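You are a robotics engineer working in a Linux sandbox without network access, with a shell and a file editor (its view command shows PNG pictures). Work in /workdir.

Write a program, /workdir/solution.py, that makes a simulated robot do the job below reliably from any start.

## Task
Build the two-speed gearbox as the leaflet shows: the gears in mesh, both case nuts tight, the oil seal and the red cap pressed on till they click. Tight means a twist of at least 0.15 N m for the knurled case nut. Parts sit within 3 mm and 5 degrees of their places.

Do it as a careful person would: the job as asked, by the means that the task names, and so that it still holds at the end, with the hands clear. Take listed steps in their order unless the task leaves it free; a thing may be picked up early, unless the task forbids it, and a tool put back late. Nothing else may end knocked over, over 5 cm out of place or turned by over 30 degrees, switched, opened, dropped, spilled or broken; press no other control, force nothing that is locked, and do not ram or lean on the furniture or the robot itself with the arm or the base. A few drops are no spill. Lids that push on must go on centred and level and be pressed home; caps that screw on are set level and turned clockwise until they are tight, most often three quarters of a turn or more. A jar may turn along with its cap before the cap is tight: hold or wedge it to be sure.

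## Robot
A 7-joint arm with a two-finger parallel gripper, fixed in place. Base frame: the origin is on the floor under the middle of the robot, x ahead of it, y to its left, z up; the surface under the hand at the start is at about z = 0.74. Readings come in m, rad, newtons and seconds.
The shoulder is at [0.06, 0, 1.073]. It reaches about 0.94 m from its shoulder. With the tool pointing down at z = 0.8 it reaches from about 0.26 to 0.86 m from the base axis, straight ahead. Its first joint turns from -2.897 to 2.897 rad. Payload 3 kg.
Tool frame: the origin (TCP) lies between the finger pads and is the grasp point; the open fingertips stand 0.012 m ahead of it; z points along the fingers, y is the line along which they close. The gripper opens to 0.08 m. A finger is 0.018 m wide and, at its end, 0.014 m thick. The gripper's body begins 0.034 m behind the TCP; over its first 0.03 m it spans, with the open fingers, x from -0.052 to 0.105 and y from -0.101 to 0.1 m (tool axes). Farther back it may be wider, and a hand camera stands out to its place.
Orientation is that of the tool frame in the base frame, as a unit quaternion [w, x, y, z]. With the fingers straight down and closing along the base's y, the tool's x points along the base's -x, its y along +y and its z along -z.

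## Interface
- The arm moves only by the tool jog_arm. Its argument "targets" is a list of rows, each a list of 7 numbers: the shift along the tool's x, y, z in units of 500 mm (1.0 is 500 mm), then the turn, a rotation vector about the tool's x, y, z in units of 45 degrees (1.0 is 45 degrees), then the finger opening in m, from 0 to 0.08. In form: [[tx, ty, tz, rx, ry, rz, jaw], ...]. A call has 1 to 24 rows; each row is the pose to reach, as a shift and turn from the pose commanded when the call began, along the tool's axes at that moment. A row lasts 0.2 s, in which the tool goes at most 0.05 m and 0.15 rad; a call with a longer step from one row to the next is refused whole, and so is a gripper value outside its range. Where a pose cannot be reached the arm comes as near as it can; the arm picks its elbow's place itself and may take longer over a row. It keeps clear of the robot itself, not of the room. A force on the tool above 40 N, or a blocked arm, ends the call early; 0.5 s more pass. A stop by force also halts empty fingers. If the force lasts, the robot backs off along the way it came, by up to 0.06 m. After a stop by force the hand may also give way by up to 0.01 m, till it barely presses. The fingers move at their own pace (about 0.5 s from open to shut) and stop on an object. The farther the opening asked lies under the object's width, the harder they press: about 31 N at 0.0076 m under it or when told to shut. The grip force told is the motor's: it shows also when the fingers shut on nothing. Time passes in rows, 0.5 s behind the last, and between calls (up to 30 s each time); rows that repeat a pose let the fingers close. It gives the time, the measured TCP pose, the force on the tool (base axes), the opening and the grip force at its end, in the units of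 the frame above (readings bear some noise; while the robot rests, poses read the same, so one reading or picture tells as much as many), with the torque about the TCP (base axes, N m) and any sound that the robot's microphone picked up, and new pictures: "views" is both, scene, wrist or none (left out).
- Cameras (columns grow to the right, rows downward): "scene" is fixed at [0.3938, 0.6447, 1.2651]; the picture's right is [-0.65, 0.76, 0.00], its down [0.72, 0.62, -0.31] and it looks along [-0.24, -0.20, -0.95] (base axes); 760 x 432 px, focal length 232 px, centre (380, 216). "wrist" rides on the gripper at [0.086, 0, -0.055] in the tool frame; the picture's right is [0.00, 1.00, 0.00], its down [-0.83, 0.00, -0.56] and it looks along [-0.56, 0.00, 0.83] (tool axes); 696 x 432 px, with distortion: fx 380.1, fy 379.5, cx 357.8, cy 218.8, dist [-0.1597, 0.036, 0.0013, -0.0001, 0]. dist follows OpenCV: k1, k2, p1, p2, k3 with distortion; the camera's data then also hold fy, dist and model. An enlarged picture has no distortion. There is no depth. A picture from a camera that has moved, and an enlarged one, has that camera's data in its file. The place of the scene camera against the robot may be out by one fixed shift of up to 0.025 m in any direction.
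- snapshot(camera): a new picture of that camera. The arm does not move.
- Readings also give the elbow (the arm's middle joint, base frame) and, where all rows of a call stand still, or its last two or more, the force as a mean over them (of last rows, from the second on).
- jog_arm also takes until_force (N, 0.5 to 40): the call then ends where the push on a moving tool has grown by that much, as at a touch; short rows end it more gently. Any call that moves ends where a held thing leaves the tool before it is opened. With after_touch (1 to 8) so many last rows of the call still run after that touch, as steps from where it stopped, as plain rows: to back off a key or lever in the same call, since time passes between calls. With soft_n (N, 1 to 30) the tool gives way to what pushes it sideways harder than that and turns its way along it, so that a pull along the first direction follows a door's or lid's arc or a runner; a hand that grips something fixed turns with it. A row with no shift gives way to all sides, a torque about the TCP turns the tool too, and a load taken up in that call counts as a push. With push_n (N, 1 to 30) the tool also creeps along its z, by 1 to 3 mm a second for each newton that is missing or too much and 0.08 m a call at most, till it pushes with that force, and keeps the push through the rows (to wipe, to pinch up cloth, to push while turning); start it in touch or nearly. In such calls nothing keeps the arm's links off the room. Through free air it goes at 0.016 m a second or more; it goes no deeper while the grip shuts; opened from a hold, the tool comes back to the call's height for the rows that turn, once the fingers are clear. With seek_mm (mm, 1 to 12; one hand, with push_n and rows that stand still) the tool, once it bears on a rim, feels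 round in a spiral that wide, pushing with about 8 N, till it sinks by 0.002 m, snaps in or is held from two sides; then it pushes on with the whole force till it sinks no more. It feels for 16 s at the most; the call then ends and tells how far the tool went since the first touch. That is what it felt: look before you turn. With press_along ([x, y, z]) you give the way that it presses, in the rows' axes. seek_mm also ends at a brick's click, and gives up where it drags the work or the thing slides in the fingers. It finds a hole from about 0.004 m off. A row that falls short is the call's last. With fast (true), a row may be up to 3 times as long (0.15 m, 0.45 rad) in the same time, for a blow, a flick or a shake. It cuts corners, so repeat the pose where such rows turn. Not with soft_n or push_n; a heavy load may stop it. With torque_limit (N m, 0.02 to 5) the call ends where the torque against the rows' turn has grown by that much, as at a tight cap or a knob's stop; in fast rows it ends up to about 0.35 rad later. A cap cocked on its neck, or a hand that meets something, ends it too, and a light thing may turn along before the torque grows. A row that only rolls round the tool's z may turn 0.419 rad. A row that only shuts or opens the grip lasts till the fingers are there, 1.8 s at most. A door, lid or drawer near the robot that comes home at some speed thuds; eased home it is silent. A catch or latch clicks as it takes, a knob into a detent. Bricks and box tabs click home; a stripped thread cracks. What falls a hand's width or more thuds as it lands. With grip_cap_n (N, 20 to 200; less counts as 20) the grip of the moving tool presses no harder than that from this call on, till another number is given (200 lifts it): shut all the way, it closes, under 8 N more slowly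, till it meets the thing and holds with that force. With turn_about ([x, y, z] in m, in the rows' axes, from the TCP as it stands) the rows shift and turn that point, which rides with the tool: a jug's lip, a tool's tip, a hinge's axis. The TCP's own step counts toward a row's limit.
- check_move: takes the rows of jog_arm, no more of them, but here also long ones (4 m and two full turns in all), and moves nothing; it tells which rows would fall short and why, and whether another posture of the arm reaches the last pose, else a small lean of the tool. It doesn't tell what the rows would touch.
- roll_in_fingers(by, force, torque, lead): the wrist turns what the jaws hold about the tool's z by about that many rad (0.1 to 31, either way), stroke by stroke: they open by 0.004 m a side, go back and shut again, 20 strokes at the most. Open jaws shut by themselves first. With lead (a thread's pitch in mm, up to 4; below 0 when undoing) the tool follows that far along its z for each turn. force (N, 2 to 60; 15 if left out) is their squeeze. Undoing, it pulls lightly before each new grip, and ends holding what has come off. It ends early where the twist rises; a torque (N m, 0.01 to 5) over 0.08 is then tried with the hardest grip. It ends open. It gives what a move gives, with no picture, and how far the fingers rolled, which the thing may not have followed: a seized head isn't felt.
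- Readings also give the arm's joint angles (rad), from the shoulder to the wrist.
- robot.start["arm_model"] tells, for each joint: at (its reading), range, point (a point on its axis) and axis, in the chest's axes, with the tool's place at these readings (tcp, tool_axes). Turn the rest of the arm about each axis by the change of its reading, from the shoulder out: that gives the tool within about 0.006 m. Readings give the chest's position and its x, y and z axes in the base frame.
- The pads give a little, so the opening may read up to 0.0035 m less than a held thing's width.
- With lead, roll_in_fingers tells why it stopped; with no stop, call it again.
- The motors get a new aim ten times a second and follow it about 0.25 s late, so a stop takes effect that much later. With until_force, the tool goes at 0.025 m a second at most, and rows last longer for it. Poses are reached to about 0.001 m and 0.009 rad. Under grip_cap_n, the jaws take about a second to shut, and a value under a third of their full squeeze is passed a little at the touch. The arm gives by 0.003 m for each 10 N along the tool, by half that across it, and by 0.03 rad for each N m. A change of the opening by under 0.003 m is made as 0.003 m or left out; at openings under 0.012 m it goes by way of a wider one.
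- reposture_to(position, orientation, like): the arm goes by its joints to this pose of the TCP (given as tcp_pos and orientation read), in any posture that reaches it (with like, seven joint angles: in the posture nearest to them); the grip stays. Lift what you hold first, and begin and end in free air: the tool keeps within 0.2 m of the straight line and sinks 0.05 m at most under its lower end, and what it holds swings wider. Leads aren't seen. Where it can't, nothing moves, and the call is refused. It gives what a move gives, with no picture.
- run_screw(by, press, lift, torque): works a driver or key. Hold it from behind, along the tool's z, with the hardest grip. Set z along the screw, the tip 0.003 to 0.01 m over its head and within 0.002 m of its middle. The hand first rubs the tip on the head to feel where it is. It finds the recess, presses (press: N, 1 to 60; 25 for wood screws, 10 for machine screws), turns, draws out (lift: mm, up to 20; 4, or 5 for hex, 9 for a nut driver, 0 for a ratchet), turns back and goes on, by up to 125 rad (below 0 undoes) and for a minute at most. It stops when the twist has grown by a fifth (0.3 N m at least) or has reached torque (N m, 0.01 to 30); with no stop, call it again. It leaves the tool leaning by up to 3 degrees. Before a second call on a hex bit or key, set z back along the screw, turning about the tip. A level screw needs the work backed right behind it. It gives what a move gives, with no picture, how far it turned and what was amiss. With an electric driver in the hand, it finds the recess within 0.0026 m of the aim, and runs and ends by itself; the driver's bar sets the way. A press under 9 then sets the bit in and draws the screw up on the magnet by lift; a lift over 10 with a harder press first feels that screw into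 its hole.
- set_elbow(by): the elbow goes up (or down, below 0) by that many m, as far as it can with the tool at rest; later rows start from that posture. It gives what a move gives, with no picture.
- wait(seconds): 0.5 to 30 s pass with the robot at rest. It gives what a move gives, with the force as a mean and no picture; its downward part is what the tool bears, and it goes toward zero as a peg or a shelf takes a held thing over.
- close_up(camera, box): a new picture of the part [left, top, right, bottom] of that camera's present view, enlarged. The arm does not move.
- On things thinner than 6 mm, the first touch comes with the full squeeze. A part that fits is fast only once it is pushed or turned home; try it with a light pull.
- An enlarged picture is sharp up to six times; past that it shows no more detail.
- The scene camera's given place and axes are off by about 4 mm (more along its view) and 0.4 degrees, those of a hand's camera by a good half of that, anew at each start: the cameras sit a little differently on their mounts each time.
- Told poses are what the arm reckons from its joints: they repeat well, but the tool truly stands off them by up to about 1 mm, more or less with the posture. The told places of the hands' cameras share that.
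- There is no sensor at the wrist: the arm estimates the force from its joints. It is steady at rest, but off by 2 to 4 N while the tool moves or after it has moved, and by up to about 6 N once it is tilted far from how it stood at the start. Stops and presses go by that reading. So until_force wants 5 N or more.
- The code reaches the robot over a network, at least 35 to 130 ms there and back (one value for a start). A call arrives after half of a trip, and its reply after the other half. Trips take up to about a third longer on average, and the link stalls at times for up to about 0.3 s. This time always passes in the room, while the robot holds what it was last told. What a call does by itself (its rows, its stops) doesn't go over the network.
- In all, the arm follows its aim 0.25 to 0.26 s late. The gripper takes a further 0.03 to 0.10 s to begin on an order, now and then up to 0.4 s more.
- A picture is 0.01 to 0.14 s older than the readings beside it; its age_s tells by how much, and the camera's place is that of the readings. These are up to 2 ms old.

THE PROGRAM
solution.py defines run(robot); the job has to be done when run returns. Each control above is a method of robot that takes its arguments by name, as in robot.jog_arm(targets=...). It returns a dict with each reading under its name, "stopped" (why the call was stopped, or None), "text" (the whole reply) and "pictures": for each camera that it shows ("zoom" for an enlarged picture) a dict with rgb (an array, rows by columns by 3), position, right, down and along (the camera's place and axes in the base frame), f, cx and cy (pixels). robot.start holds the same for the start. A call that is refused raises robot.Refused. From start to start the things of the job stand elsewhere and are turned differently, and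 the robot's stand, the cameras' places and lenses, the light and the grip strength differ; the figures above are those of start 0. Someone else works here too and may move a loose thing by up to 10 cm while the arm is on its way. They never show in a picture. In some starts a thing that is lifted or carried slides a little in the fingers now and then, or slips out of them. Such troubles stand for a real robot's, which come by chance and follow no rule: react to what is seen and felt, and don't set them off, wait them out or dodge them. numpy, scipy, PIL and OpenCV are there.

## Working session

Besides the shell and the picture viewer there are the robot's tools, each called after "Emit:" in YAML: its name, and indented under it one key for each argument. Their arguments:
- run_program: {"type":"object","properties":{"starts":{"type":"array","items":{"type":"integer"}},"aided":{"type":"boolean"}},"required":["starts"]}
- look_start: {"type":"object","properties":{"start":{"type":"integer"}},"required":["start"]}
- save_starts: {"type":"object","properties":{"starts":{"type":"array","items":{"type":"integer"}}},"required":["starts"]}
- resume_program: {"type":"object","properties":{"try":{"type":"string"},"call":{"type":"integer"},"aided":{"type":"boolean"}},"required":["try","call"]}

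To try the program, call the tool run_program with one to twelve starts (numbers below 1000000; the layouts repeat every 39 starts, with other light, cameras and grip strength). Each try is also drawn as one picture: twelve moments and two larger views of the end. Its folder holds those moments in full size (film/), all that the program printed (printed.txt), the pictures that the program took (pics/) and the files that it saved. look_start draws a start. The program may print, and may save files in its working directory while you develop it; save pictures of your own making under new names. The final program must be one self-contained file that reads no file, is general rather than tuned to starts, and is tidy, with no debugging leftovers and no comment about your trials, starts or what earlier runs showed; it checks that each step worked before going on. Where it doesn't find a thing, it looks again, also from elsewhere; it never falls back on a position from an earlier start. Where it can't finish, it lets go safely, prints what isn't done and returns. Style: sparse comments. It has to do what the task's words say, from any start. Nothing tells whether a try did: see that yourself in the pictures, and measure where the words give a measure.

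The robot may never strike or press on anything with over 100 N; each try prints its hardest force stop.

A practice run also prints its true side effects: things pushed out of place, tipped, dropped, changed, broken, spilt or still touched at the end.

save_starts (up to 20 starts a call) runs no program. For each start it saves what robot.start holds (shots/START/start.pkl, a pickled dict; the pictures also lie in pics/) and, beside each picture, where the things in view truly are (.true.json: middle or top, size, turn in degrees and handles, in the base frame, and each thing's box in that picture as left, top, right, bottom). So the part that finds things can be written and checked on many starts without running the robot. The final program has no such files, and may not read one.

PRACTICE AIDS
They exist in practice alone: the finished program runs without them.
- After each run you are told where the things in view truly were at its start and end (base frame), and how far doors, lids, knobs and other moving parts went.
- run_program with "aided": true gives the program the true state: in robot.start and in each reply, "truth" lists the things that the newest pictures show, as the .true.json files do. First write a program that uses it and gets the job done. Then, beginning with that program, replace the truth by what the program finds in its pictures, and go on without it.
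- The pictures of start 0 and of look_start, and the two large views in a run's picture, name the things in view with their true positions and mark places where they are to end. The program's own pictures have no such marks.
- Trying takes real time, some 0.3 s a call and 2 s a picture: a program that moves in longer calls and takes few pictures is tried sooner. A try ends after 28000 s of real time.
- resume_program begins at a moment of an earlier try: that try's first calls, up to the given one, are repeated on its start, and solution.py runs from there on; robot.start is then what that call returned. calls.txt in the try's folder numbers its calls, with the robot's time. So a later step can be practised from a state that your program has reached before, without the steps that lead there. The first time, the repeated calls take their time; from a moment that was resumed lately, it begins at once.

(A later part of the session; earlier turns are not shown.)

Emit:
run_program:
  starts: [1]
  aided: true

```text
start 1: the program ran to its end; ended at 162 s after 87 calls; force stops 0; side effects: none; picture: runs/033_start1/film.png
truly, at the start (base frame, m): gearbox case middle [0.447, 0.368, 0.787], turned -113.0 degrees; ball bearing middle [0.263, 0.48, 0.754], turned 171.0 degrees; ball bearing middle [0.277, 0.404, 0.754], turned -148.0 degrees; long main shaft middle [0.289, 0.546, 0.791], turned -41.0 degrees; short lay shaft middle [0.387, 0.704, 0.777], turned -83.0 degrees; large gear middle [0.52, 0.152, 0.753], turned -43.0 degrees; small pinion middle [0.653, 0.045, 0.753], turned -117.0 degrees; black selector ring middle [0.699, 0.362, 0.753], turned -98.0 degrees; bronze spacer middle [0.545, 0.1, 0.755], turned 141.0 degrees;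 large brass gear middle [0.624, 0.329, 0.753], turned -163.0 degrees; small brass gear middle [0.815, 0.14, 0.752], turned 4.0 degrees; thrust washer middle [0.7, 0.141, 0.758], turned -43.0 degrees; green case gasket middle [0.176, 0.595, 0.758], turned -41.0 degrees; gearbox cover middle [0.29, 0.79, 0.771], turned -78.0 degrees; chain sprocket middle [0.828, 0.235, 0.753], turned 136.0 degrees; knurled case nut middle [0.442, 0.57, 0.755], turned 138.0 degrees
truly, at the end (base frame, m): gearbox case middle [0.447, 0.368, 0.787], turned -113.0 degrees; ball bearing middle [0.263, 0.48, 0.754], turned 171.0 degrees; ball bearing middle [0.277, 0.404, 0.754], turned -148.0 degrees; long main shaft middle [0.289, 0.546, 0.791], turned -41.0 degrees; short lay shaft middle [0.387, 0.704, 0.777], turned -83.0 degrees; large gear middle [0.52, 0.152, 0.753], turned -43.0 degrees; small pinion middle [0.653, 0.045, 0.753], turned -117.0 degrees; black selector ring middle [0.699, 0.362, 0.753], turned -98.0 degrees; bronze spacer middle [0.545, 0.1, 0.755], turned 141.0 degrees; large brass gear middle [0.624, 0.329, 0.753], turned -163.0 degrees; small brass gear middle [0.815, 0.14, 0.752], turned 4.0 degrees; thrust washer middle [0.7, 0.141, 0.758], turned -43.0 degrees; brass dowel middle [0.35, 0.641, 0.76], turned -29.0 degrees; brass dowel middle [0.264, 0.613, 0.76], turned -68.0 degrees; green case gasket middle [0.176, 0.595, 0.758], turned -41.0 degrees; gearbox cover middle [0.447, 0.367, 0.808], turned -113.0 degrees
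e 1201, in move
    raise Trouble(self.arm.reply["stopped"] or "a pose is out of reach")
<run_path>.Trouble: stopped in row 5: the held thing left the tool; the commanded pose is now the measured one
```

```bash
cd /workdir; cat dev/nut.py; tail -30 runs/033_start1/printed.txt; ls runs/033_start1; cat mk.py dev/hook.py dev/main1.py dev/final.py
```

```text
def run(robot):
    import traceback
    job=Dropper(Counted(robot));JOB.append(job);arm=job.arm
    try:
        job.find_bench()
        job.fitted=[Thing("main shaft",pose((*MAIN,-40)))]
        SEATS[14].z=44;SEATS[15].z=80;job.fit_in(SEATS[14]);job.case.pose=shifted(job.case.pose,0*UP)
        seat=SEATS[15];job.install(seat);job.travel(shifted(arm.aim,20*UP),80)
        middle=apply(job.case.pose,(*seat.at,seat.z+7+TIP))
        start=min([hand(middle,heading(job.case.pose[:3,0])+side) for side in(0,PI)],key=lambda T:abs(wrist_roll(T)-np.mean(ROLL_RANGE)))@spin(-STROKE/2)
        job.travel(shifted(start,32*UP),28);job.approach(start,10);start=arm.aim;arm.grip(0)
        def truth():
            r=robot.snapshot(camera="wrist");t=r.get("truth") or [];t=t["things"] if isinstance(t,dict) else t
            n=[x for x in t if "nut" in x["name"] and x["centre"][2]>.8];c=[x for x in t if x["name"]=="gearbox case"]
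            return [{k:v for k,v in x.items() if k not in("name","box","size","handles","box_px")} for x in n+c]
        def back():
            b=[arm.aim@spin(-norm(rotvec(inv(start)@arm.aim))*k/4) for k in range(5)];arm.send(b+[start]*2,pressing=True,jaws=[27]*6+[0])
        def stroke(**o):
            ok=arm.send([start@spin(STROKE*k/4) for k in(0,1,2,3,4)],pressing=True,**o);return ok,round(norm(rotvec(inv(start)@arm.tool)),2),arm.reply["wrist_torque"][2]
        def steps(d,n):
            out=[]
            for _ in range(n): arm.send([arm.aim@spin(d)],pressing=True);out.append(float(arm.reply["wrist_torque"][2]))
            return out
        def waits(n): return [float(robot.wait(seconds=.5)["wrist_torque"][2]) for _ in range(n)]
        note("free fwd",steps(.02,16));note("wait",waits(8));note("free back",steps(-.02,16));note("wait",waits(8))
        for k in range(32):
            r=stroke(torque_limit=(.15,.2,.25)[k%3]) if k<15 else stroke();back();note("s",k,r,truth() if k>=14 or k<2 else "")
        for lim in(.15,.2,.25,.3,.4):
            o=[]
            for _ in range(4): o.append(stroke(torque_limit=lim));back()
            note("lim",lim,o)
        note(str(truth()));note("tight fwd",steps(.02,24));note("wait",waits(8));note(str(truth()),arm.reply["gripper_force"])
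        note("tight back",steps(-.01,40));note("wait",waits(8));arm.grip(28);note(str(truth()))
    except Exception: LINES.append(traceback.format_exc()[-900:])
    finish();print(LINES[-1][-200:])
e 1201, in move
    raise Trouble(self.arm.reply["stopped"] or "a pose is out of reach")
<run_path>.Trouble: stopped in row 5: the held thing left the tool; the commanded pose is now the measured one

calls.txt
film
film.png
joints.npy
lines.txt
log.pkl
pics
printed.txt
solution.py
# [DROPS=0,1,2 SPAN=.1,1] mk.py main LAST [state]
import sys,glob,pickle,os
main,last=sys.argv[1],int(sys.argv[2]);state=open(sys.argv[3],'rb').read() if len(sys.argv)>3 else None
if state: print('resume at call',pickle.loads(state)['call'])
extra='DROPS=[%s]\nSPAN=(%s)\n'%(os.environ.get('DROPS',''),os.environ.get('SPAN','.1,1'))
open('solution.py','w').write(''.join(open(f).read() for f in sorted(glob.glob('src/*.py')))+open('dev/hook.py').read()+extra+f'STATE={state!r}\nLAST={last}\n'+open(f'dev/{main}.py').read())
import pickle,time
LOG=[];CALLS=[0]
def note(what,*a):
    out=[]
    for x in a:
        if isinstance(x,(View,Thing)): continue
        if isinstance(x,list) and x and isinstance(x[0],View):
            pickle.dump(dict(views=[pack(v) for v in x],name=a[0],gearbox=[(t.name,t.pose) for t in JOB[0].gearbox()],mount=View.mount,cast=View.cast),open('rummage%d.pkl'%CALLS[0],'wb'))
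            out.append('%s tilt %.0f'%(np.round(apply(inv(JOB[0].case.pose),a[-1].middle),1),np.degrees(tilt(a[-1].pose))) if a[-1] else 'none');continue
        if isinstance(x,Exception) and not isinstance(x,Trouble):
            import traceback;out.append('BUG '+''.join(traceback.format_exception(x))[-500:]);continue
        if isinstance(x,list) and x and isinstance(x[0],float): out.append(' '.join('%.2f'%u for u in x));continue
        if isinstance(x,np.ndarray) and x.shape==(4,4): out.append('%s %s'%(" ".join("%.2f"%u for u in x[:3,3]),"| "+" ".join("%.1f"%u for u in np.degrees(rotvec(x)))))
        elif isinstance(x,(float,np.floating)): out.append('%.2f'%x)
        else: out.append(str(x))
    v=[x for x in a if isinstance(x,View)];t=[x for x in a if isinstance(x,Thing)]
    if v and t:
        if what=='inspect': out.append('%s tilt %.0f'%(np.round(t[0].middle,1),np.degrees(tilt(t[0].pose))))
        w=copy.copy(v[0]);w.rgb=cv2.imencode('.jpg',w.rgb,[1,97])[1];w.log=None;w.tensors={};w.tints=None
        LOG.append(dict(what=what,view=w.__dict__,name=t[0].name,pose=t[0].pose.copy(),mount=View.mount.copy(),cast=View.cast.copy(),call=CALLS[0],text=' '.join(out)))
    LINES.append('%d %s%s %s'%(CALLS[0],what,'#%d'%(len(LOG)-1) if v else '',' '.join(out)))
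LINES=[];JOINTS=[];JOB=[];DROP=dict(armed=False,done=set())
def pack(v):
    w=copy.copy(v);w.rgb=cv2.imencode('.jpg',w.rgb,[1,97])[1];w.log=None;w.tensors={};w.tints=None;return w.__dict__
class Dropper(Builder):
    def line_up(s,seat):
        key=SEATS.index(seat);DROP['armed']=key in DROPS and key not in DROP['done'];DROP['key']=key
        return super().line_up(seat)
def dropping(r,k):
    rows=[list(x) for x in k['targets']]
    if len(rows)<6: return None
    DROP['armed']=False;DROP['done'].add(DROP['key']);rng=np.random.default_rng([DROP['key'],int(abs(rows[-1][0])*1e6)])
    n=int(np.clip(rng.uniform(*SPAN)*len(rows),1,len(rows)-1));rows=rows[:n+1];rows[-2][6]=rows[-1][6]=min(.08,JOB[0].arm.width/1000+.012)
    r.jog_arm(targets=rows);out=dict(r.jog_arm(targets=[[0]*7]));CALLS[0]+=1
    out['stopped']='EMULATED in row %d of %d: the held thing left the tool'%(n,len(k['targets']));out['text']=out['stopped'];return out
class Counted:
    def __init__(s,r): s.r=r;s.start=r.start;s.Refused=r.Refused
    def __getattr__(s,n):
        f=getattr(s.r,n)
        def g(**k):
            CALLS[0]+=1;r=(n=='jog_arm' and DROP['armed'] and dropping(s.r,k)) or f(**k)
            if 'joint angles' in r: JOINTS.append([CALLS[0]]+list(r['joint angles'])+list(r['tcp_pos'])+list(r['orientation']))
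            x=[l for l in r["text"].splitlines() if any(w in l.lower() for w in("sound","heard","click","thud","crack","reach","slid","left"))];st=str(r.get("stopped")).replace("the force on the tool changed by as much as was asked; the commanded pose now lies on the row's line, as far along as the tool got","touch")
            if x or (r.get('stopped') and n!='check_move'): LINES.append('%d   [%s] %s'%(CALLS[0],n,' | '.join(x+[st])[:260]))
            return r
        return g
def save(job,k):
    P=lambda t:(t.name,t.pose)
    pickle.dump(dict(frame=job.frame,leaflet=P(job.leaflet),case=P(job.case),boards=[P(t) for t in job.boards],loose=[P(t) for t in job.loose],fitted=[P(t) for t in job.fitted],wanted=job.wanted,aim=job.arm.aim,jaw=job.arm.jaw,mount=View.mount,cast=View.cast,last_seen=job.last_seen,k=k,call=CALLS[0]),open('state%02d.pkl'%k,'wb'))
    LINES.append('%d ==== state %d %s t=%.0f cpu=%.0f'%(CALLS[0],k,SEATS[k].name if k<len(SEATS) else '',job.arm.reply['time_s'],time.process_time()))
def load(job,d):
    job.frame=d['frame'];job.leaflet=Thing(*d['leaflet']);job.case=Thing(*d['case']);job.wanted=d['wanted'];job.last_seen=d.get('last_seen',{})
    job.boards,job.loose,job.fitted=([Thing(*t) for t in d[k]] for k in('boards','loose','fitted'))
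    job.arm.aim,job.arm.jaw,View.mount,View.cast=job.arm.tool if d['aim'] is None else d['aim'],d['jaw'],d['mount'],d['cast'];CALLS[0]=d['call']
def finish():
    import resource;LINES.insert(0,'rss %d'%(resource.getrusage(0).ru_maxrss/1e3));np.save('joints.npy',np.array(JOINTS))
    pickle.dump(LOG,open('log.pkl','wb'));open('lines.txt','w').write('\n'.join(LINES)+'\n')
def run(robot):
    import traceback
    job=Dropper(Counted(robot));k0=0;JOB.append(job)
    try:
        if STATE: d=pickle.loads(STATE);load(job,d);k0=d['k']
        else: job.find_bench()
        for k in range(k0,LAST):
            save(job,k);job.fit_in(SEATS[k])
        save(job,LAST)
    except Exception: LINES.append(traceback.format_exc()[-900:])
    last=LINES[-1][-100:].strip().splitlines()[-1]
    if LAST==20: job.withdraw()
    finish();print(last,'|',len([l for l in LINES if 'TROUBLE' in l]),'troubles')
def run(robot):
    job, todo = Builder(robot), list(SEATS)
    try:
        job.find_bench()
        while todo:
            job.fit_in(todo[0])
            todo.pop(0)
        print("The gearbox is built.")
    except MISHAPS as trouble:
        print(f"Stopped: {trouble}. Not fitted: {', '.join(seat.name for seat in todo)}.")
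    job.withdraw()
```

```bash
cd /workdir; cat src/d_arm.py src/i_build.py
```

```text
# ---------------------------------------------------------------- the arm

SHOULDER = np.array([60.0, 0.0, 1073.0])
UPPER_ARM, FOREARM, TIP = 326.6, 392.8, 12.0
STIFFNESS = 2.7     # N for each mm that the arm is held back
CAMERA_TILT = np.arctan2(0.5627, 0.8267)
CAMERA = pose([85.8, 0, -55.0], np.c_[[0, 1, 0], [-np.cos(CAMERA_TILT), 0, -np.sin(CAMERA_TILT)],
                                      [-np.sin(CAMERA_TILT), 0, np.cos(CAMERA_TILT)]])
FLIP = pose(rotation=np.diag([1.0, -1.0, -1.0]))
ROLL_RANGE = (-3.45, 1.88)


def azimuth(point):
    return heading(np.asarray(point) - SHOULDER)


def hand(position, yaw, pitch=0.0):
    """Tool pose with the fingers down and the camera toward yaw; pitch lifts the camera's side."""
    return pose(position, (spin(yaw) @ FLIP)[:3, :3] @ rot([0, pitch, 0]))


def lean_and_yaw(T):
    lean = between(-UP, T[:3, 2])
    return rotvec(lean), heading(lean.T @ T[:3, 0])


def wrist_centre(T):
    flange = T[:3, 3] - 207 * T[:3, 2]
    return flange - 88 * unit(between(-UP, T[:3, 2]) @ direction(azimuth(flange)))


def wrist_roll(T):
    """About what the last joint reads at this tool pose."""
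    middle = np.mean(ROLL_RANGE)
    return middle + wrap(azimuth(wrist_centre(T)) - lean_and_yaw(T)[1] + PI - middle)


def reachable(T, stretch=706.0):
    wrist = wrist_centre(T) - SHOULDER
    span, outward = norm(wrist), unit(wrist * (1, 1, 0))
    if not (240 < span < stretch and ROLL_RANGE[0] < wrist_roll(T) < ROLL_RANGE[1]):
        return False
    forearm = angle_between(wrist, UP) + np.arccos((span ** 2 + FOREARM ** 2 - UPPER_ARM ** 2) / (2 * span * FOREARM)) + 0.21
    return PI - np.arctan2(T[:3, 2] @ outward, -T[2, 2]) - forearm > -0.42


def aimed_at(point, distance, yaw, slant):
    """Tool pose whose camera, on the side yaw and slant from the vertical, looks at point."""
    T = hand((0, 0, 0), yaw, CAMERA_TILT - slant)
    camera = T @ CAMERA
    return shifted(T, point - camera[:3, 2] * distance - camera[:3, 3])


def upright_arm(T):
    """The tool pose shifted to where the upper arm stands upright."""
    for _ in range(3):
        T = shifted(T, SHOULDER + 380 * direction(azimuth(wrist_centre(T))) + 60 * UP - wrist_centre(T))
    return T


def sweep(a, b, step):
    """Poses from a to b that turn the wrist the way its joint allows."""
    (lean_a, yaw_a), (lean_b, yaw_b) = lean_and_yaw(a), lean_and_yaw(b)
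    turn = wrap(azimuth(wrist_centre(b)) - azimuth(wrist_centre(a))) - wrist_roll(b) + wrist_roll(a)
    turn += wrap(yaw_b - yaw_a - turn)
    count = max(1, int(np.ceil(max(norm(b[:3, 3] - a[:3, 3]) / step, np.hypot(turn, norm(lean_b - lean_a)) / 0.13))))
    return [pose(a[:3, 3] + f * (b[:3, 3] - a[:3, 3]), rot(lean_a + f * (lean_b - lean_a)) @ hand((0, 0, 0), yaw_a + f * turn)[:3, :3])
            for f in np.arange(count + 1) / count]


def steps_between(a, b, step):
    count = int(np.ceil(max(norm(b[:3, 3] - a[:3, 3]) / step, norm(rotvec(inv(a) @ b)) / 0.14, 1) - 1e-6))
    return [blend(a, b, k / count) for k in range(1, count + 1)]


class Trouble(Exception):
    """A step did not go as planned."""


MISHAPS = (Trouble, ValueError, IndexError, cv2.error)


class Arm:
    """Moves the tool to poses in the base frame, keeping track of the commanded pose."""

    def __init__(self, robot):
        self.robot, self.reply = robot, robot.start
        self.aim, self.jaw = self.tool, 80.0
        self.clicked = self.dropped = False

    @property
    def tool(self):
        w, x, y, z = self.reply["orientation"]
        return pose(1000 * np.array(self.reply["tcp_pos"]), Rotation.from_quat([x, y, z, w]).as_matrix())

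    @property
    def width(self):
        return 1000 * self.reply["grip_width"]

    @property
    def lag(self):
        return self.aim[:3, 3] - self.tool[:3, 3]

    def rows(self, poses, jaws):
        steps = [inv(self.aim) @ T for T in poses]
        return [[*map(float, s[:3, 3] / 500), *map(float, rotvec(s) / (PI / 4)), float(np.clip(jaw / 1000, 0, 0.08))]
                for s, jaw in zip(steps, jaws)]

    def send(self, poses, pressing=False, jaws=None, **options):
        """One call through the poses; tells whether it got to the last."""
        line = [self.aim] + list(poses)
        try:
            self.reply = self.robot.jog_arm(targets=self.rows(poses, jaws or [self.jaw] * len(poses)), **options)
        except self.robot.Refused as refusal:
            raise Trouble(f"a move was refused ({refusal})") from refusal
        here, text = self.tool, self.reply["text"]
        self.clicked |= any("heard" in words and ("snap" in words or "click" in words) for words in text.splitlines())
        self.dropped |= "left the tool" in text
        if "on the row's line" in text:
            fine = [blend(a, b, f) for a, b in zip(line, line[1:]) for f in np.linspace(0, 1, 21)]
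            self.aim = min(fine, key=lambda T: apart(T, here))
        elif self.reply["stopped"] or "out of reach" in text:
            self.aim = here
        else:
            self.aim = poses[-1]
            if not pressing:
                self.catch_up()
        return not self.reply["stopped"] and ("out of reach" not in text or apart(here, poses[-1]) < 3)

    def catch_up(self):
        """A lag beyond the arm's own slack means that the commanded pose is misjudged."""
        shift, turn = -self.lag, rotvec(self.tool @ inv(self.aim))
        shift *= max(0.0, 1 - 1.0 / (norm(shift) + 1e-9))
        turn *= max(0.0, 1 - 0.010 / (norm(turn) + 1e-9))
        self.aim = pose(self.aim[:3, 3] + shift, rot(turn) @ self.aim[:3, :3])

    def follow(self, poses, step=48.0, rest=1, **options):
        """Goes through the poses in rows of at most that step; tells whether it got to the last."""
        poses, misses = poses + poses[-1:] * rest, 0
        while True:
            poses = [T for a, b in zip([self.aim] + poses, poses) for T in steps_between(a, b, step)]
            count = min(len(poses), 24)
            count = next((k for k in range(count) if norm(rotvec(inv(self.aim) @ poses[k])) > 2.9), count)
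            arrived = self.send(poses[:count], **options)
            poses, misses = poses[count:], misses + (not arrived)
            if not poses or self.reply["stopped"] or misses > 1:
                return arrived and not poses

    @property
    def twisted(self):
        return abs(self.reply["joint angles"][2]) > 1.3

    def untwist(self):
        """Turns the upper arm back about its own length; while it stands upright, the tool hardly moves."""
        like, (x, y, z, w) = list(self.reply["joint angles"]), Rotation.from_matrix(self.aim[:3, :3]).as_quat()
        like[:3] = float(wrap(like[0] + like[2])), 0.0, 0.0
        with contextlib.suppress(self.robot.Refused):
            self.reply = self.robot.reposture_to(position=list(self.aim[:3, 3] / 1000), orientation=[w, x, y, z], like=like)
            self.catch_up()
        note("untwist", np.round(like, 2), np.round(self.reply["joint angles"], 2), self.lag)

    def grip(self, opening):
        self.jaw, self.dropped = opening, False
        self.send([self.aim], pressing=True)


# ---------------------------------------------------------------- building

@dataclass
class Seat:
    """A part's place in the case frame."""
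    name: str
    at: tuple
    z: float                # its foot when home
    entry: float            # its foot where it first comes to something
    drop: float = 0.0       # how far over its rest it may be let go
    keyed: str = ""         # the shaft whose flats it must match
    mate: str = ""          # the gear that it must mesh with
    sway: float = 0.0       # how far it is turned to and fro on its way in
    tight: bool = False
    proud: float = 0.0      # how far over home it rests till it is screwed or pressed down
    press: float = None     # the opening at which the fingertips press it on


STROKE, LEAD = 1.5, 0.3
SEATS = [
    *[Seat("bearing", at, 30, 35, 1, sway=0.25, tight=True) for at in (MAIN, LAY)],
    Seat("lay shaft", LAY, 31, 40, sway=0.12, tight=True), Seat("main shaft", MAIN, 31, 40, sway=0.12, tight=True),
    Seat("large gear", MAIN, 42, 113, 27, sway=0.04), Seat("pinion", LAY, 42, 88, 7, "lay shaft", "large gear", 0.02),
    Seat("spacer", LAY, 51, 88, 17, sway=0.06), Seat("selector ring", MAIN, 51, 113, 18, "main shaft", sway=0.02),
    Seat("small brass gear", LAY, 63, 88, 5, "lay shaft", sway=0.02),
    Seat("large brass gear", MAIN, 63, 113, 5, mate="small brass gear", sway=0.02),
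    Seat("washer", MAIN, 72, 113, 6),
    *[Seat("dowel", at, 34, 44, 3, sway=0.2, tight=True) for at in DOWEL_HOLES],
    Seat("gasket", (0, 0), 44, 113, 19.5), Seat("cover", (0, 0), 45.5, 113),
    *[Seat("nut", at, 81.5, 95, proud=7.5) for at in STUDS],
    Seat("seal", MAIN, 87.5, 113, 6, sway=0.06, proud=1.2, press=14.5),
    Seat("sprocket", MAIN, 97.2, 113, 2, "main shaft", sway=0.02),
    Seat("cap", MAIN, 104.8, 113, 6, sway=0.06, proud=1.2, press=0),
]


class Builder(Bench):
    """Fits the parts into the case."""

    def placed(self, name):
        return next(part for part in self.fitted if part.name == name)

    # ---- planning

    def turns(self, seat):
        """The turns about its axis, in the case frame, at which a part may enter its seat and go home."""
        if seat.name in ("gasket", "cover"):
            return [(0.0, 0.0)]
        period = KINDS[seat.name].period
        if seat.mate:
            mate, side = self.placed(seat.mate), PI * (seat.at == LAY)
            meshing = side + period / 2 - wrap(heading(mate.pose[:3, 0]) - side - PI, KINDS[mate.name].period) * period / KINDS[mate.name].period
        if seat.keyed:
            entries = heading(self.placed(seat.keyed).pose[:3, 0]) + np.arange(6) * PI / 3
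            return [(turn, turn + wrap(meshing - turn, period) if seat.mate else turn) for turn in entries]
        return [(turn, turn) for turn in (meshing + np.arange(round(2 * PI / period)) * period if seat.mate else np.arange(24) * PI / 12)]

    def tool_at(self, seat, z, turn, local=None):
        part = self.case.pose @ pose((*seat.at, z), spin(turn))
        return part @ (inv(self.held.pose) if local is None else local)

    def way_in(self, seat, local, width, turns, known):
        """The best way to bring a part held so into its seat: its cost, then its two turns and the height to let go at."""
        options, things, rest = [], self.gearbox() + [self.leaflet] + self.loose, seat.z + seat.proud
        most = seat.drop + 4 * bool(self.held)
        for first, last in turns:
            tools = [self.tool_at(seat, rest, turn, local) for turn in (first, last, last - seat.sway, last + seat.sway)]
            if not all(reachable(shifted(T, up * UP)) for T in tools for up in (0, 80)) or np.ptp([wrist_roll(T) for T in tools]) > 2:
                continue
            key = tuple(np.round(np.r_[tools[1][:3, 3] * 0.5, tools[1][:3, 0] * 14]))
            if key not in known:
                drops = np.linspace(0, most, 1 + int(np.ceil(most / 1.5)))
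                states = [(tools[1], width + 5), (tools[2], width - 1.5), (tools[3], width - 1.5)]
                gaps = ((drop, min(clearance(shifted(T, drop * UP), opening, things, 3.0) for T, opening in states)) for drop in drops)
                known[key] = next(((drop, gap) for drop, gap in gaps if gap > min(0.9, 0.2 + drop)), None)
            if known[key]:
                drop, gap = known[key]
                roll = wrist_roll(tools[1])
                cost = 0.2 * drop + 0.6 * (3 - gap) + 4 * abs(last - first) + 2 * max(0, 0.3 - min(roll - ROLL_RANGE[0], ROLL_RANGE[1] - roll))
                options.append((cost + 0.1 * abs(roll - wrist_roll(self.arm.aim)) + self.doubt(tools[0]), (first, last, rest + drop)))
        return min(options, key=lambda option: option[0], default=None)

    # ---- looking

    def inspect_case(self, radius=20.0, expected=()):
        """Measures the case anew from where the hand is; tells whether it shows."""
        shape, old = self.case.shape, pose((*self.case.pose[:2, 3], TABLE), spin(heading(self.case.pose[:3, 0])))
        view = self.picture(apply(old, (0, 0, 40)), 55 + radius)
        load = [self.carried(view.tool)] if self.held else []

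        def fitted(T):
            blockers = [Thing(part.name, T @ part.pose) for part in [*self.fitted, *expected]] + load
            T = fit(shape, T, [view], (3, 2, 1.2, 0.8, 0.6), (3, 3, 0.4, 0.001, 0.001, 0.03), blockers=blockers)
            return support(shape, T, [view], blockers), T

        found = [fitted(old)]
        if found[0][0] < 0.5:
            turns = [old @ spin(turn) for turn in np.arange(-radius, radius + 1, 10) / 200]
            found += [fitted(T) for T in search(view, shape, ("grey", "blue"), turns, radius)[:3]]
        score, T = max(found, key=lambda pair: pair[0])
        note("case", "", score, view, Thing(self.case.name, T), inv(old) @ T)
        if score > 0.38:
            self.case.pose = T
        return score > 0.38

    def look_at(self, part, yaw):
        """Goes to look at a part's place on the case, which is searched for from farther off if it has moved."""
        for _ in range(3):
            self.travel(self.viewpoint(apply(self.case.pose, part.middle), 190, 0.6, yaw), 80)
            if self.inspect_case(20.0, [part]):
                return
            yaw = self.chance.uniform(-PI, PI)
            self.travel(self.viewpoint(self.case.middle, 380, 0.1, yaw))
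            self.inspect_case(120.0, [part])
        raise Trouble("the case is not to be seen")

    def inspect_fitted(self, part, rises=(0,)):
        """Measures a part on the gearbox that may stand higher by one of the rises: its likeness and its pose there."""
        kind, home = KINDS[part.name], self.case.pose @ part.pose
        view = self.picture(apply(home, part.shape.middle + np.mean(rises) * UP), part.shape.extent + 4 + np.ptp(rises) / 2)
        blockers = [thing for thing, own in zip(self.gearbox(), [None] + self.fitted) if own is not part]
        blockers += [self.carried(view.tool)] if self.held else []
        turns = np.arange(kind.phases + 2) * kind.period / (kind.phases + 2) if 0 < kind.period < 2 else (0,)
        guesses = [home @ pose(rise * UP, spin(turn)) for rise in rises for turn in turns]
        guesses = sorted(guesses, key=lambda T: -support(part.shape, T, [view], blockers))[:4] + guesses[:1]
        found = [fit(part.shape, T, [view], (1.5, 1, 0.7, 0.5), (0.4, 0.4, 0.7, 0.02, 0.02, 0.1), blockers=blockers) for T in guesses]
        score, T = max(((presence(Thing(part.name, T), [view], blockers), T) for T in found), key=lambda pair: pair[0])
        note("fitted", part.name, score, view, Thing(part.name, T), inv(self.case.pose) @ T)
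        return score, inv(self.case.pose) @ T

    def on_seat(self, seat, turn):
        """The part, in the case frame, if it sits in or over its seat; turn is how it was let go there, if it was."""
        if self.held or seat.name not in self.missing() or norm((self.last_seen.get(seat.name, np.zeros(3)) - self.case.middle)[:2]) > 130:
            return None
        home = Thing(seat.name, pose((*seat.at, seat.z), spin(turn or 0.0)))
        outward = heading(self.case.pose[:3, :3] @ home.middle)
        for yaw, reach in ((None, seat.drop + seat.proud + 6), (outward, seat.entry - seat.z + 2), (outward + 2, seat.entry - seat.z + 2)):
            self.look_at(home, yaw)
            score, T = self.inspect_fitted(home, np.arange(0, reach, 2.0))
            if score > (0.52 if turn is None else 0.42):
                return Thing(seat.name, T)
        return None

    # ---- putting in

    def line_up(self, seat):
        """Holds the part over its seat and measures both; returns the way in."""
        over = max([seat.entry + 6] + [thing.skin[:, 2].max() - TABLE - 30 for thing in self.gearbox()])
        for looked in (False, True):
            way = self.way_in(seat, inv(self.held.pose), self.grip.width, self.turns(seat), {})
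            if way is None:
                raise Trouble(f"the {seat.name} sits badly in the fingers")
            self.travel(self.tool_at(seat, over, way[1][0]))
            if not looked:
                self.inspect_held()
                if not self.inspect_case():
                    self.travel(shifted(self.arm.aim, 150 * UP))
                    self.inspect_case(120.0)
                    raise Trouble("the case is not where it was")
                for part in (self.placed(name) for name in (seat.keyed, seat.mate) if name):
                    score, T = self.inspect_fitted(part)
                    part.pose = pose(part.pose[:3, 3], spin(heading(T[:3, 0]))) if score > LIKELY else part.pose
        return way[1]

    def foot(self):
        return apply(inv(self.case.pose), self.carried().pose[:3, 3])[2]

    def work_down(self, seat, z, turn, aside, sway, rows, force):
        """Lowers the held part toward z, turning it to and fro so that it finds its way; rows more are spent there."""
        heights = np.r_[np.arange(self.foot() - 1.5, z, -1.5), np.full(rows, z)]
        turns = turn + sway * np.sin(np.arange(len(heights))[::-1] * min(PI / 2, 0.13 / max(sway, 0.01)))
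        poses = [shifted(self.tool_at(seat, *row), aside) for row in zip(heights, turns)]
        self.arm.follow(poses, until_force=force, pressing=True)
        note("lower", seat.name, z, self.foot(), np.round(aside, 1), self.arm.reply["ft_force"], self.arm.width)
        if not self.holding():
            raise Trouble(f"the {seat.name} has left the fingers")

    def lower(self, seat, z, turn, enough):
        """Works the held part down toward z till its foot is low enough; where it meets a rim, it feels round for the way in."""
        slack, wide = self.arm.lag * (1, 1, 0), max(seat.sway, 0.1 * bool(seat.keyed or seat.mate))
        offsets = [np.zeros(3)] * 2 + [r * direction(k * PI / 2 + r) for r in (0.8, 1.6) for k in range(4)]
        tries, lowest = [slack + offset for offset in offsets], None
        for number in range(24):
            if not tries:
                break
            aside = tries.pop(0)
            if number > 1:
                self.move(shifted(self.arm.tool, 2.5 * UP), shifted(self.tool_at(seat, self.foot() + 2.5, turn), aside), step=3)
            self.work_down(seat, z - 0.3, turn, aside, *((wide, 12) if number else (seat.sway, 1)), 10)
            if self.foot() < enough:
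                return aside
            if lowest is None or self.foot() < lowest - 4:
                tries, lowest = [aside + offset for offset in offsets[1 + bool(number):]], self.foot()
        raise Trouble(f"the {seat.name} does not go in")

    def insert(self, seat, first, last, low):
        """Lowers the held part into its seat and lets it go; returns its turn there."""
        if last != first and self.foot() > 66:
            self.lower(seat, 66, first, 67.5)
            self.move(self.tool_at(seat, 66, last))
        if seat.tight:
            aside = self.lower(seat, seat.entry - 3.5, last, seat.entry - 1.2) if self.foot() > seat.entry - 1.2 else np.zeros(3)
            for _ in range(2):
                self.work_down(seat, low - 3, last, aside, seat.sway, 14, 20)
                if self.foot() < low + 0.8:
                    break
        else:
            self.lower(seat, low, last, low + (2.2 if seat.proud else 1.3))
        self.let_go(self.grip.width + 5)
        return last

    def install(self, seat):
        if not self.held:
            known, turns = {}, self.turns(seat)
            self.fetch(seat.name, lambda grip: self.way_in(seat, grip.local, grip.width, turns, known))
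        way = self.line_up(seat)
        self.move(self.tool_at(seat, seat.entry + 3, way[0]), step=10)
        return self.insert(seat, *way)

    # ---- making fast

    def reseat(self, seat, part):
        """Takes hold of a part that stands too high and works it down."""
        known, turns = {}, [min(self.turns(seat), key=lambda pair: abs(wrap(pair[0] - heading(part.pose[:3, 0]))))]
        part = Thing(part.name, self.case.pose @ part.pose)
        plan = self.straight_grip(part, lambda grip: self.way_in(seat, grip.local, grip.width, turns, known))
        if plan is None:
            raise Trouble(f"there is no grip on the {seat.name}")
        self.travel(self.hover(part, plan[0]))
        self.clasp(part, plan[0])
        return self.insert(seat, *plan[1])

    def press(self, seat, part, step):
        """Presses a part home with the fingertips till it clicks; longer steps press harder before the arm stops."""
        tips = apply(self.case.pose, (*seat.at, part.pose[2, 3] + part.shape.height))
        touch = hand(tips + TIP * UP, lean_and_yaw(self.arm.aim)[1])
        self.travel(shifted(touch, 25 * UP), seat.press)
        self.approach(shifted(touch, 2 * UP), 8)
        for depth in np.arange(2 * step, part.pose[2, 3] - seat.z + 14 + 4 * step, 2 * step):
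            if self.arm.clicked or not self.arm.follow([shifted(touch, -depth * UP)], step, pressing=True):
                break
            note("press", seat.name, depth, self.arm.tool[2, 3] - touch[2, 3], self.arm.reply["ft_force"])
        self.move(shifted(touch, 25 * UP), step=8, rest=0)

    def screw_down(self, seat, part):
        """Turns a nut down stroke by stroke; returns the twist that it bears in the last strokes."""
        middle, rise = apply(self.case.pose, (*seat.at, seat.z + 7 + TIP)), part.pose[2, 3] - seat.z
        sides = [hand(middle, heading(self.case.pose[:3, 0]) + side) for side in (0, PI)]
        start = min(sides, key=lambda T: abs(wrist_roll(T) - np.mean(ROLL_RANGE))) @ spin(-STROKE / 2)
        self.travel(shifted(start, 32 * UP), 28)
        if not self.approach(start, 10):
            raise Trouble("the fingers met something over the nut")
        start, twists = self.arm.aim, []
        self.arm.grip(0)
        if abs(self.arm.width - 21) > 3:
            raise Trouble("the fingers missed the nut")
        for count in range(max(6, int(rise / LEAD) - 1)):
            if count:
                back = [self.arm.aim @ spin(-STROKE * k / 4) for k in range(5)]
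                self.arm.send(back + [start] * 2, pressing=True, jaws=[27] * 6 + [0])
            pushed = shifted(start, -2.0 * (count < 2 and rise > 4) * UP)
            self.arm.send([pushed @ spin(STROKE * k / 4) for k in (0, 1, 2, 3, 4, 4, 4, 4)], pressing=True)
            twists.append(self.arm.reply["wrist_torque"][2])
        note("strokes", rise, twists)
        self.arm.grip(28)
        self.move(shifted(self.arm.aim, 32 * UP), step=10, rest=0)
        return float(np.mean(twists[-3:]))

    def fit_in(self, seat):
        """Brings a part into its seat and makes it fast, looking after each step."""
        turn, efforts, troubles, twist = None, 0, 0, 0.0
        self.arm.clicked, self.daring, self.unreached = False, 0.0, []
        while troubles < 16 and efforts < 7:
            try:
                part = self.on_seat(seat, turn)
                if part is None:
                    troubles, turn = troubles + (turn is not None), None
                    turn = self.install(seat)
                    continue
                rise, efforts = part.pose[2, 3] - seat.z, efforts + 1
                if seat.name == "nut" and (rise > 1.2 or twist < 0.15 and efforts < 5):
                    twist = self.screw_down(seat, part) * (rise < 1.2)
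                elif seat.press is not None and (rise > 2.2 or not self.arm.clicked):
                    self.press(seat, part, 1.0 + efforts)
                elif rise > (1.3 if seat.tight and efforts < 3 else 2.4):
                    turn = self.reseat(seat, part)
                else:
                    return self.record(seat, part)
            except MISHAPS as trouble:
                note("TROUBLE", trouble)
                troubles += 1
                self.daring = min(0.3 * (troubles - 1), 2.0)
                self.recover(keep=troubles % 2)
        raise Trouble(f"the {seat.name} is not fitted")

    def record(self, seat, part):
        self.wanted.remove(seat.name)
        self.last_seen.pop(seat.name)
        self.fitted.append(Thing(seat.name, pose((*seat.at, seat.z), spin(heading(part.pose[:3, 0])))))
        if seat.name == "cover":
            self.case, self.fitted = Thing("closed case", self.case.pose), [self.placed("main shaft")]

    def recover(self, keep):
        """Lifts the hand clear after a trouble and puts down what it holds, unless that is to be kept and well held."""
        for way in ("upright", "by feel", "by feel"):
            try:
                self.free_hand()
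                if self.held and not (keep and self.holding()):
                    if way == "upright":
                        self.set_down(self.clear_spots(self.carried()), 0.0)
                    else:
                        self.put_aside()
                return
            except MISHAPS as trouble:
                note("TROUBLE in recover", trouble)
                keep = False

    def find_bench(self):
        for attempt in range(5):
            try:
                return self.look_round()
            except MISHAPS as trouble:
                note("TROUBLE in look", trouble)
                self.daring = attempt + 1.0
                self.recover(keep=False)
        raise Trouble("the bench is not to be made out")

    def withdraw(self):
        self.recover(keep=False)
        with contextlib.suppress(*MISHAPS):
            self.travel(self.aloft(upright_arm(self.arm.aim)), 80)
```

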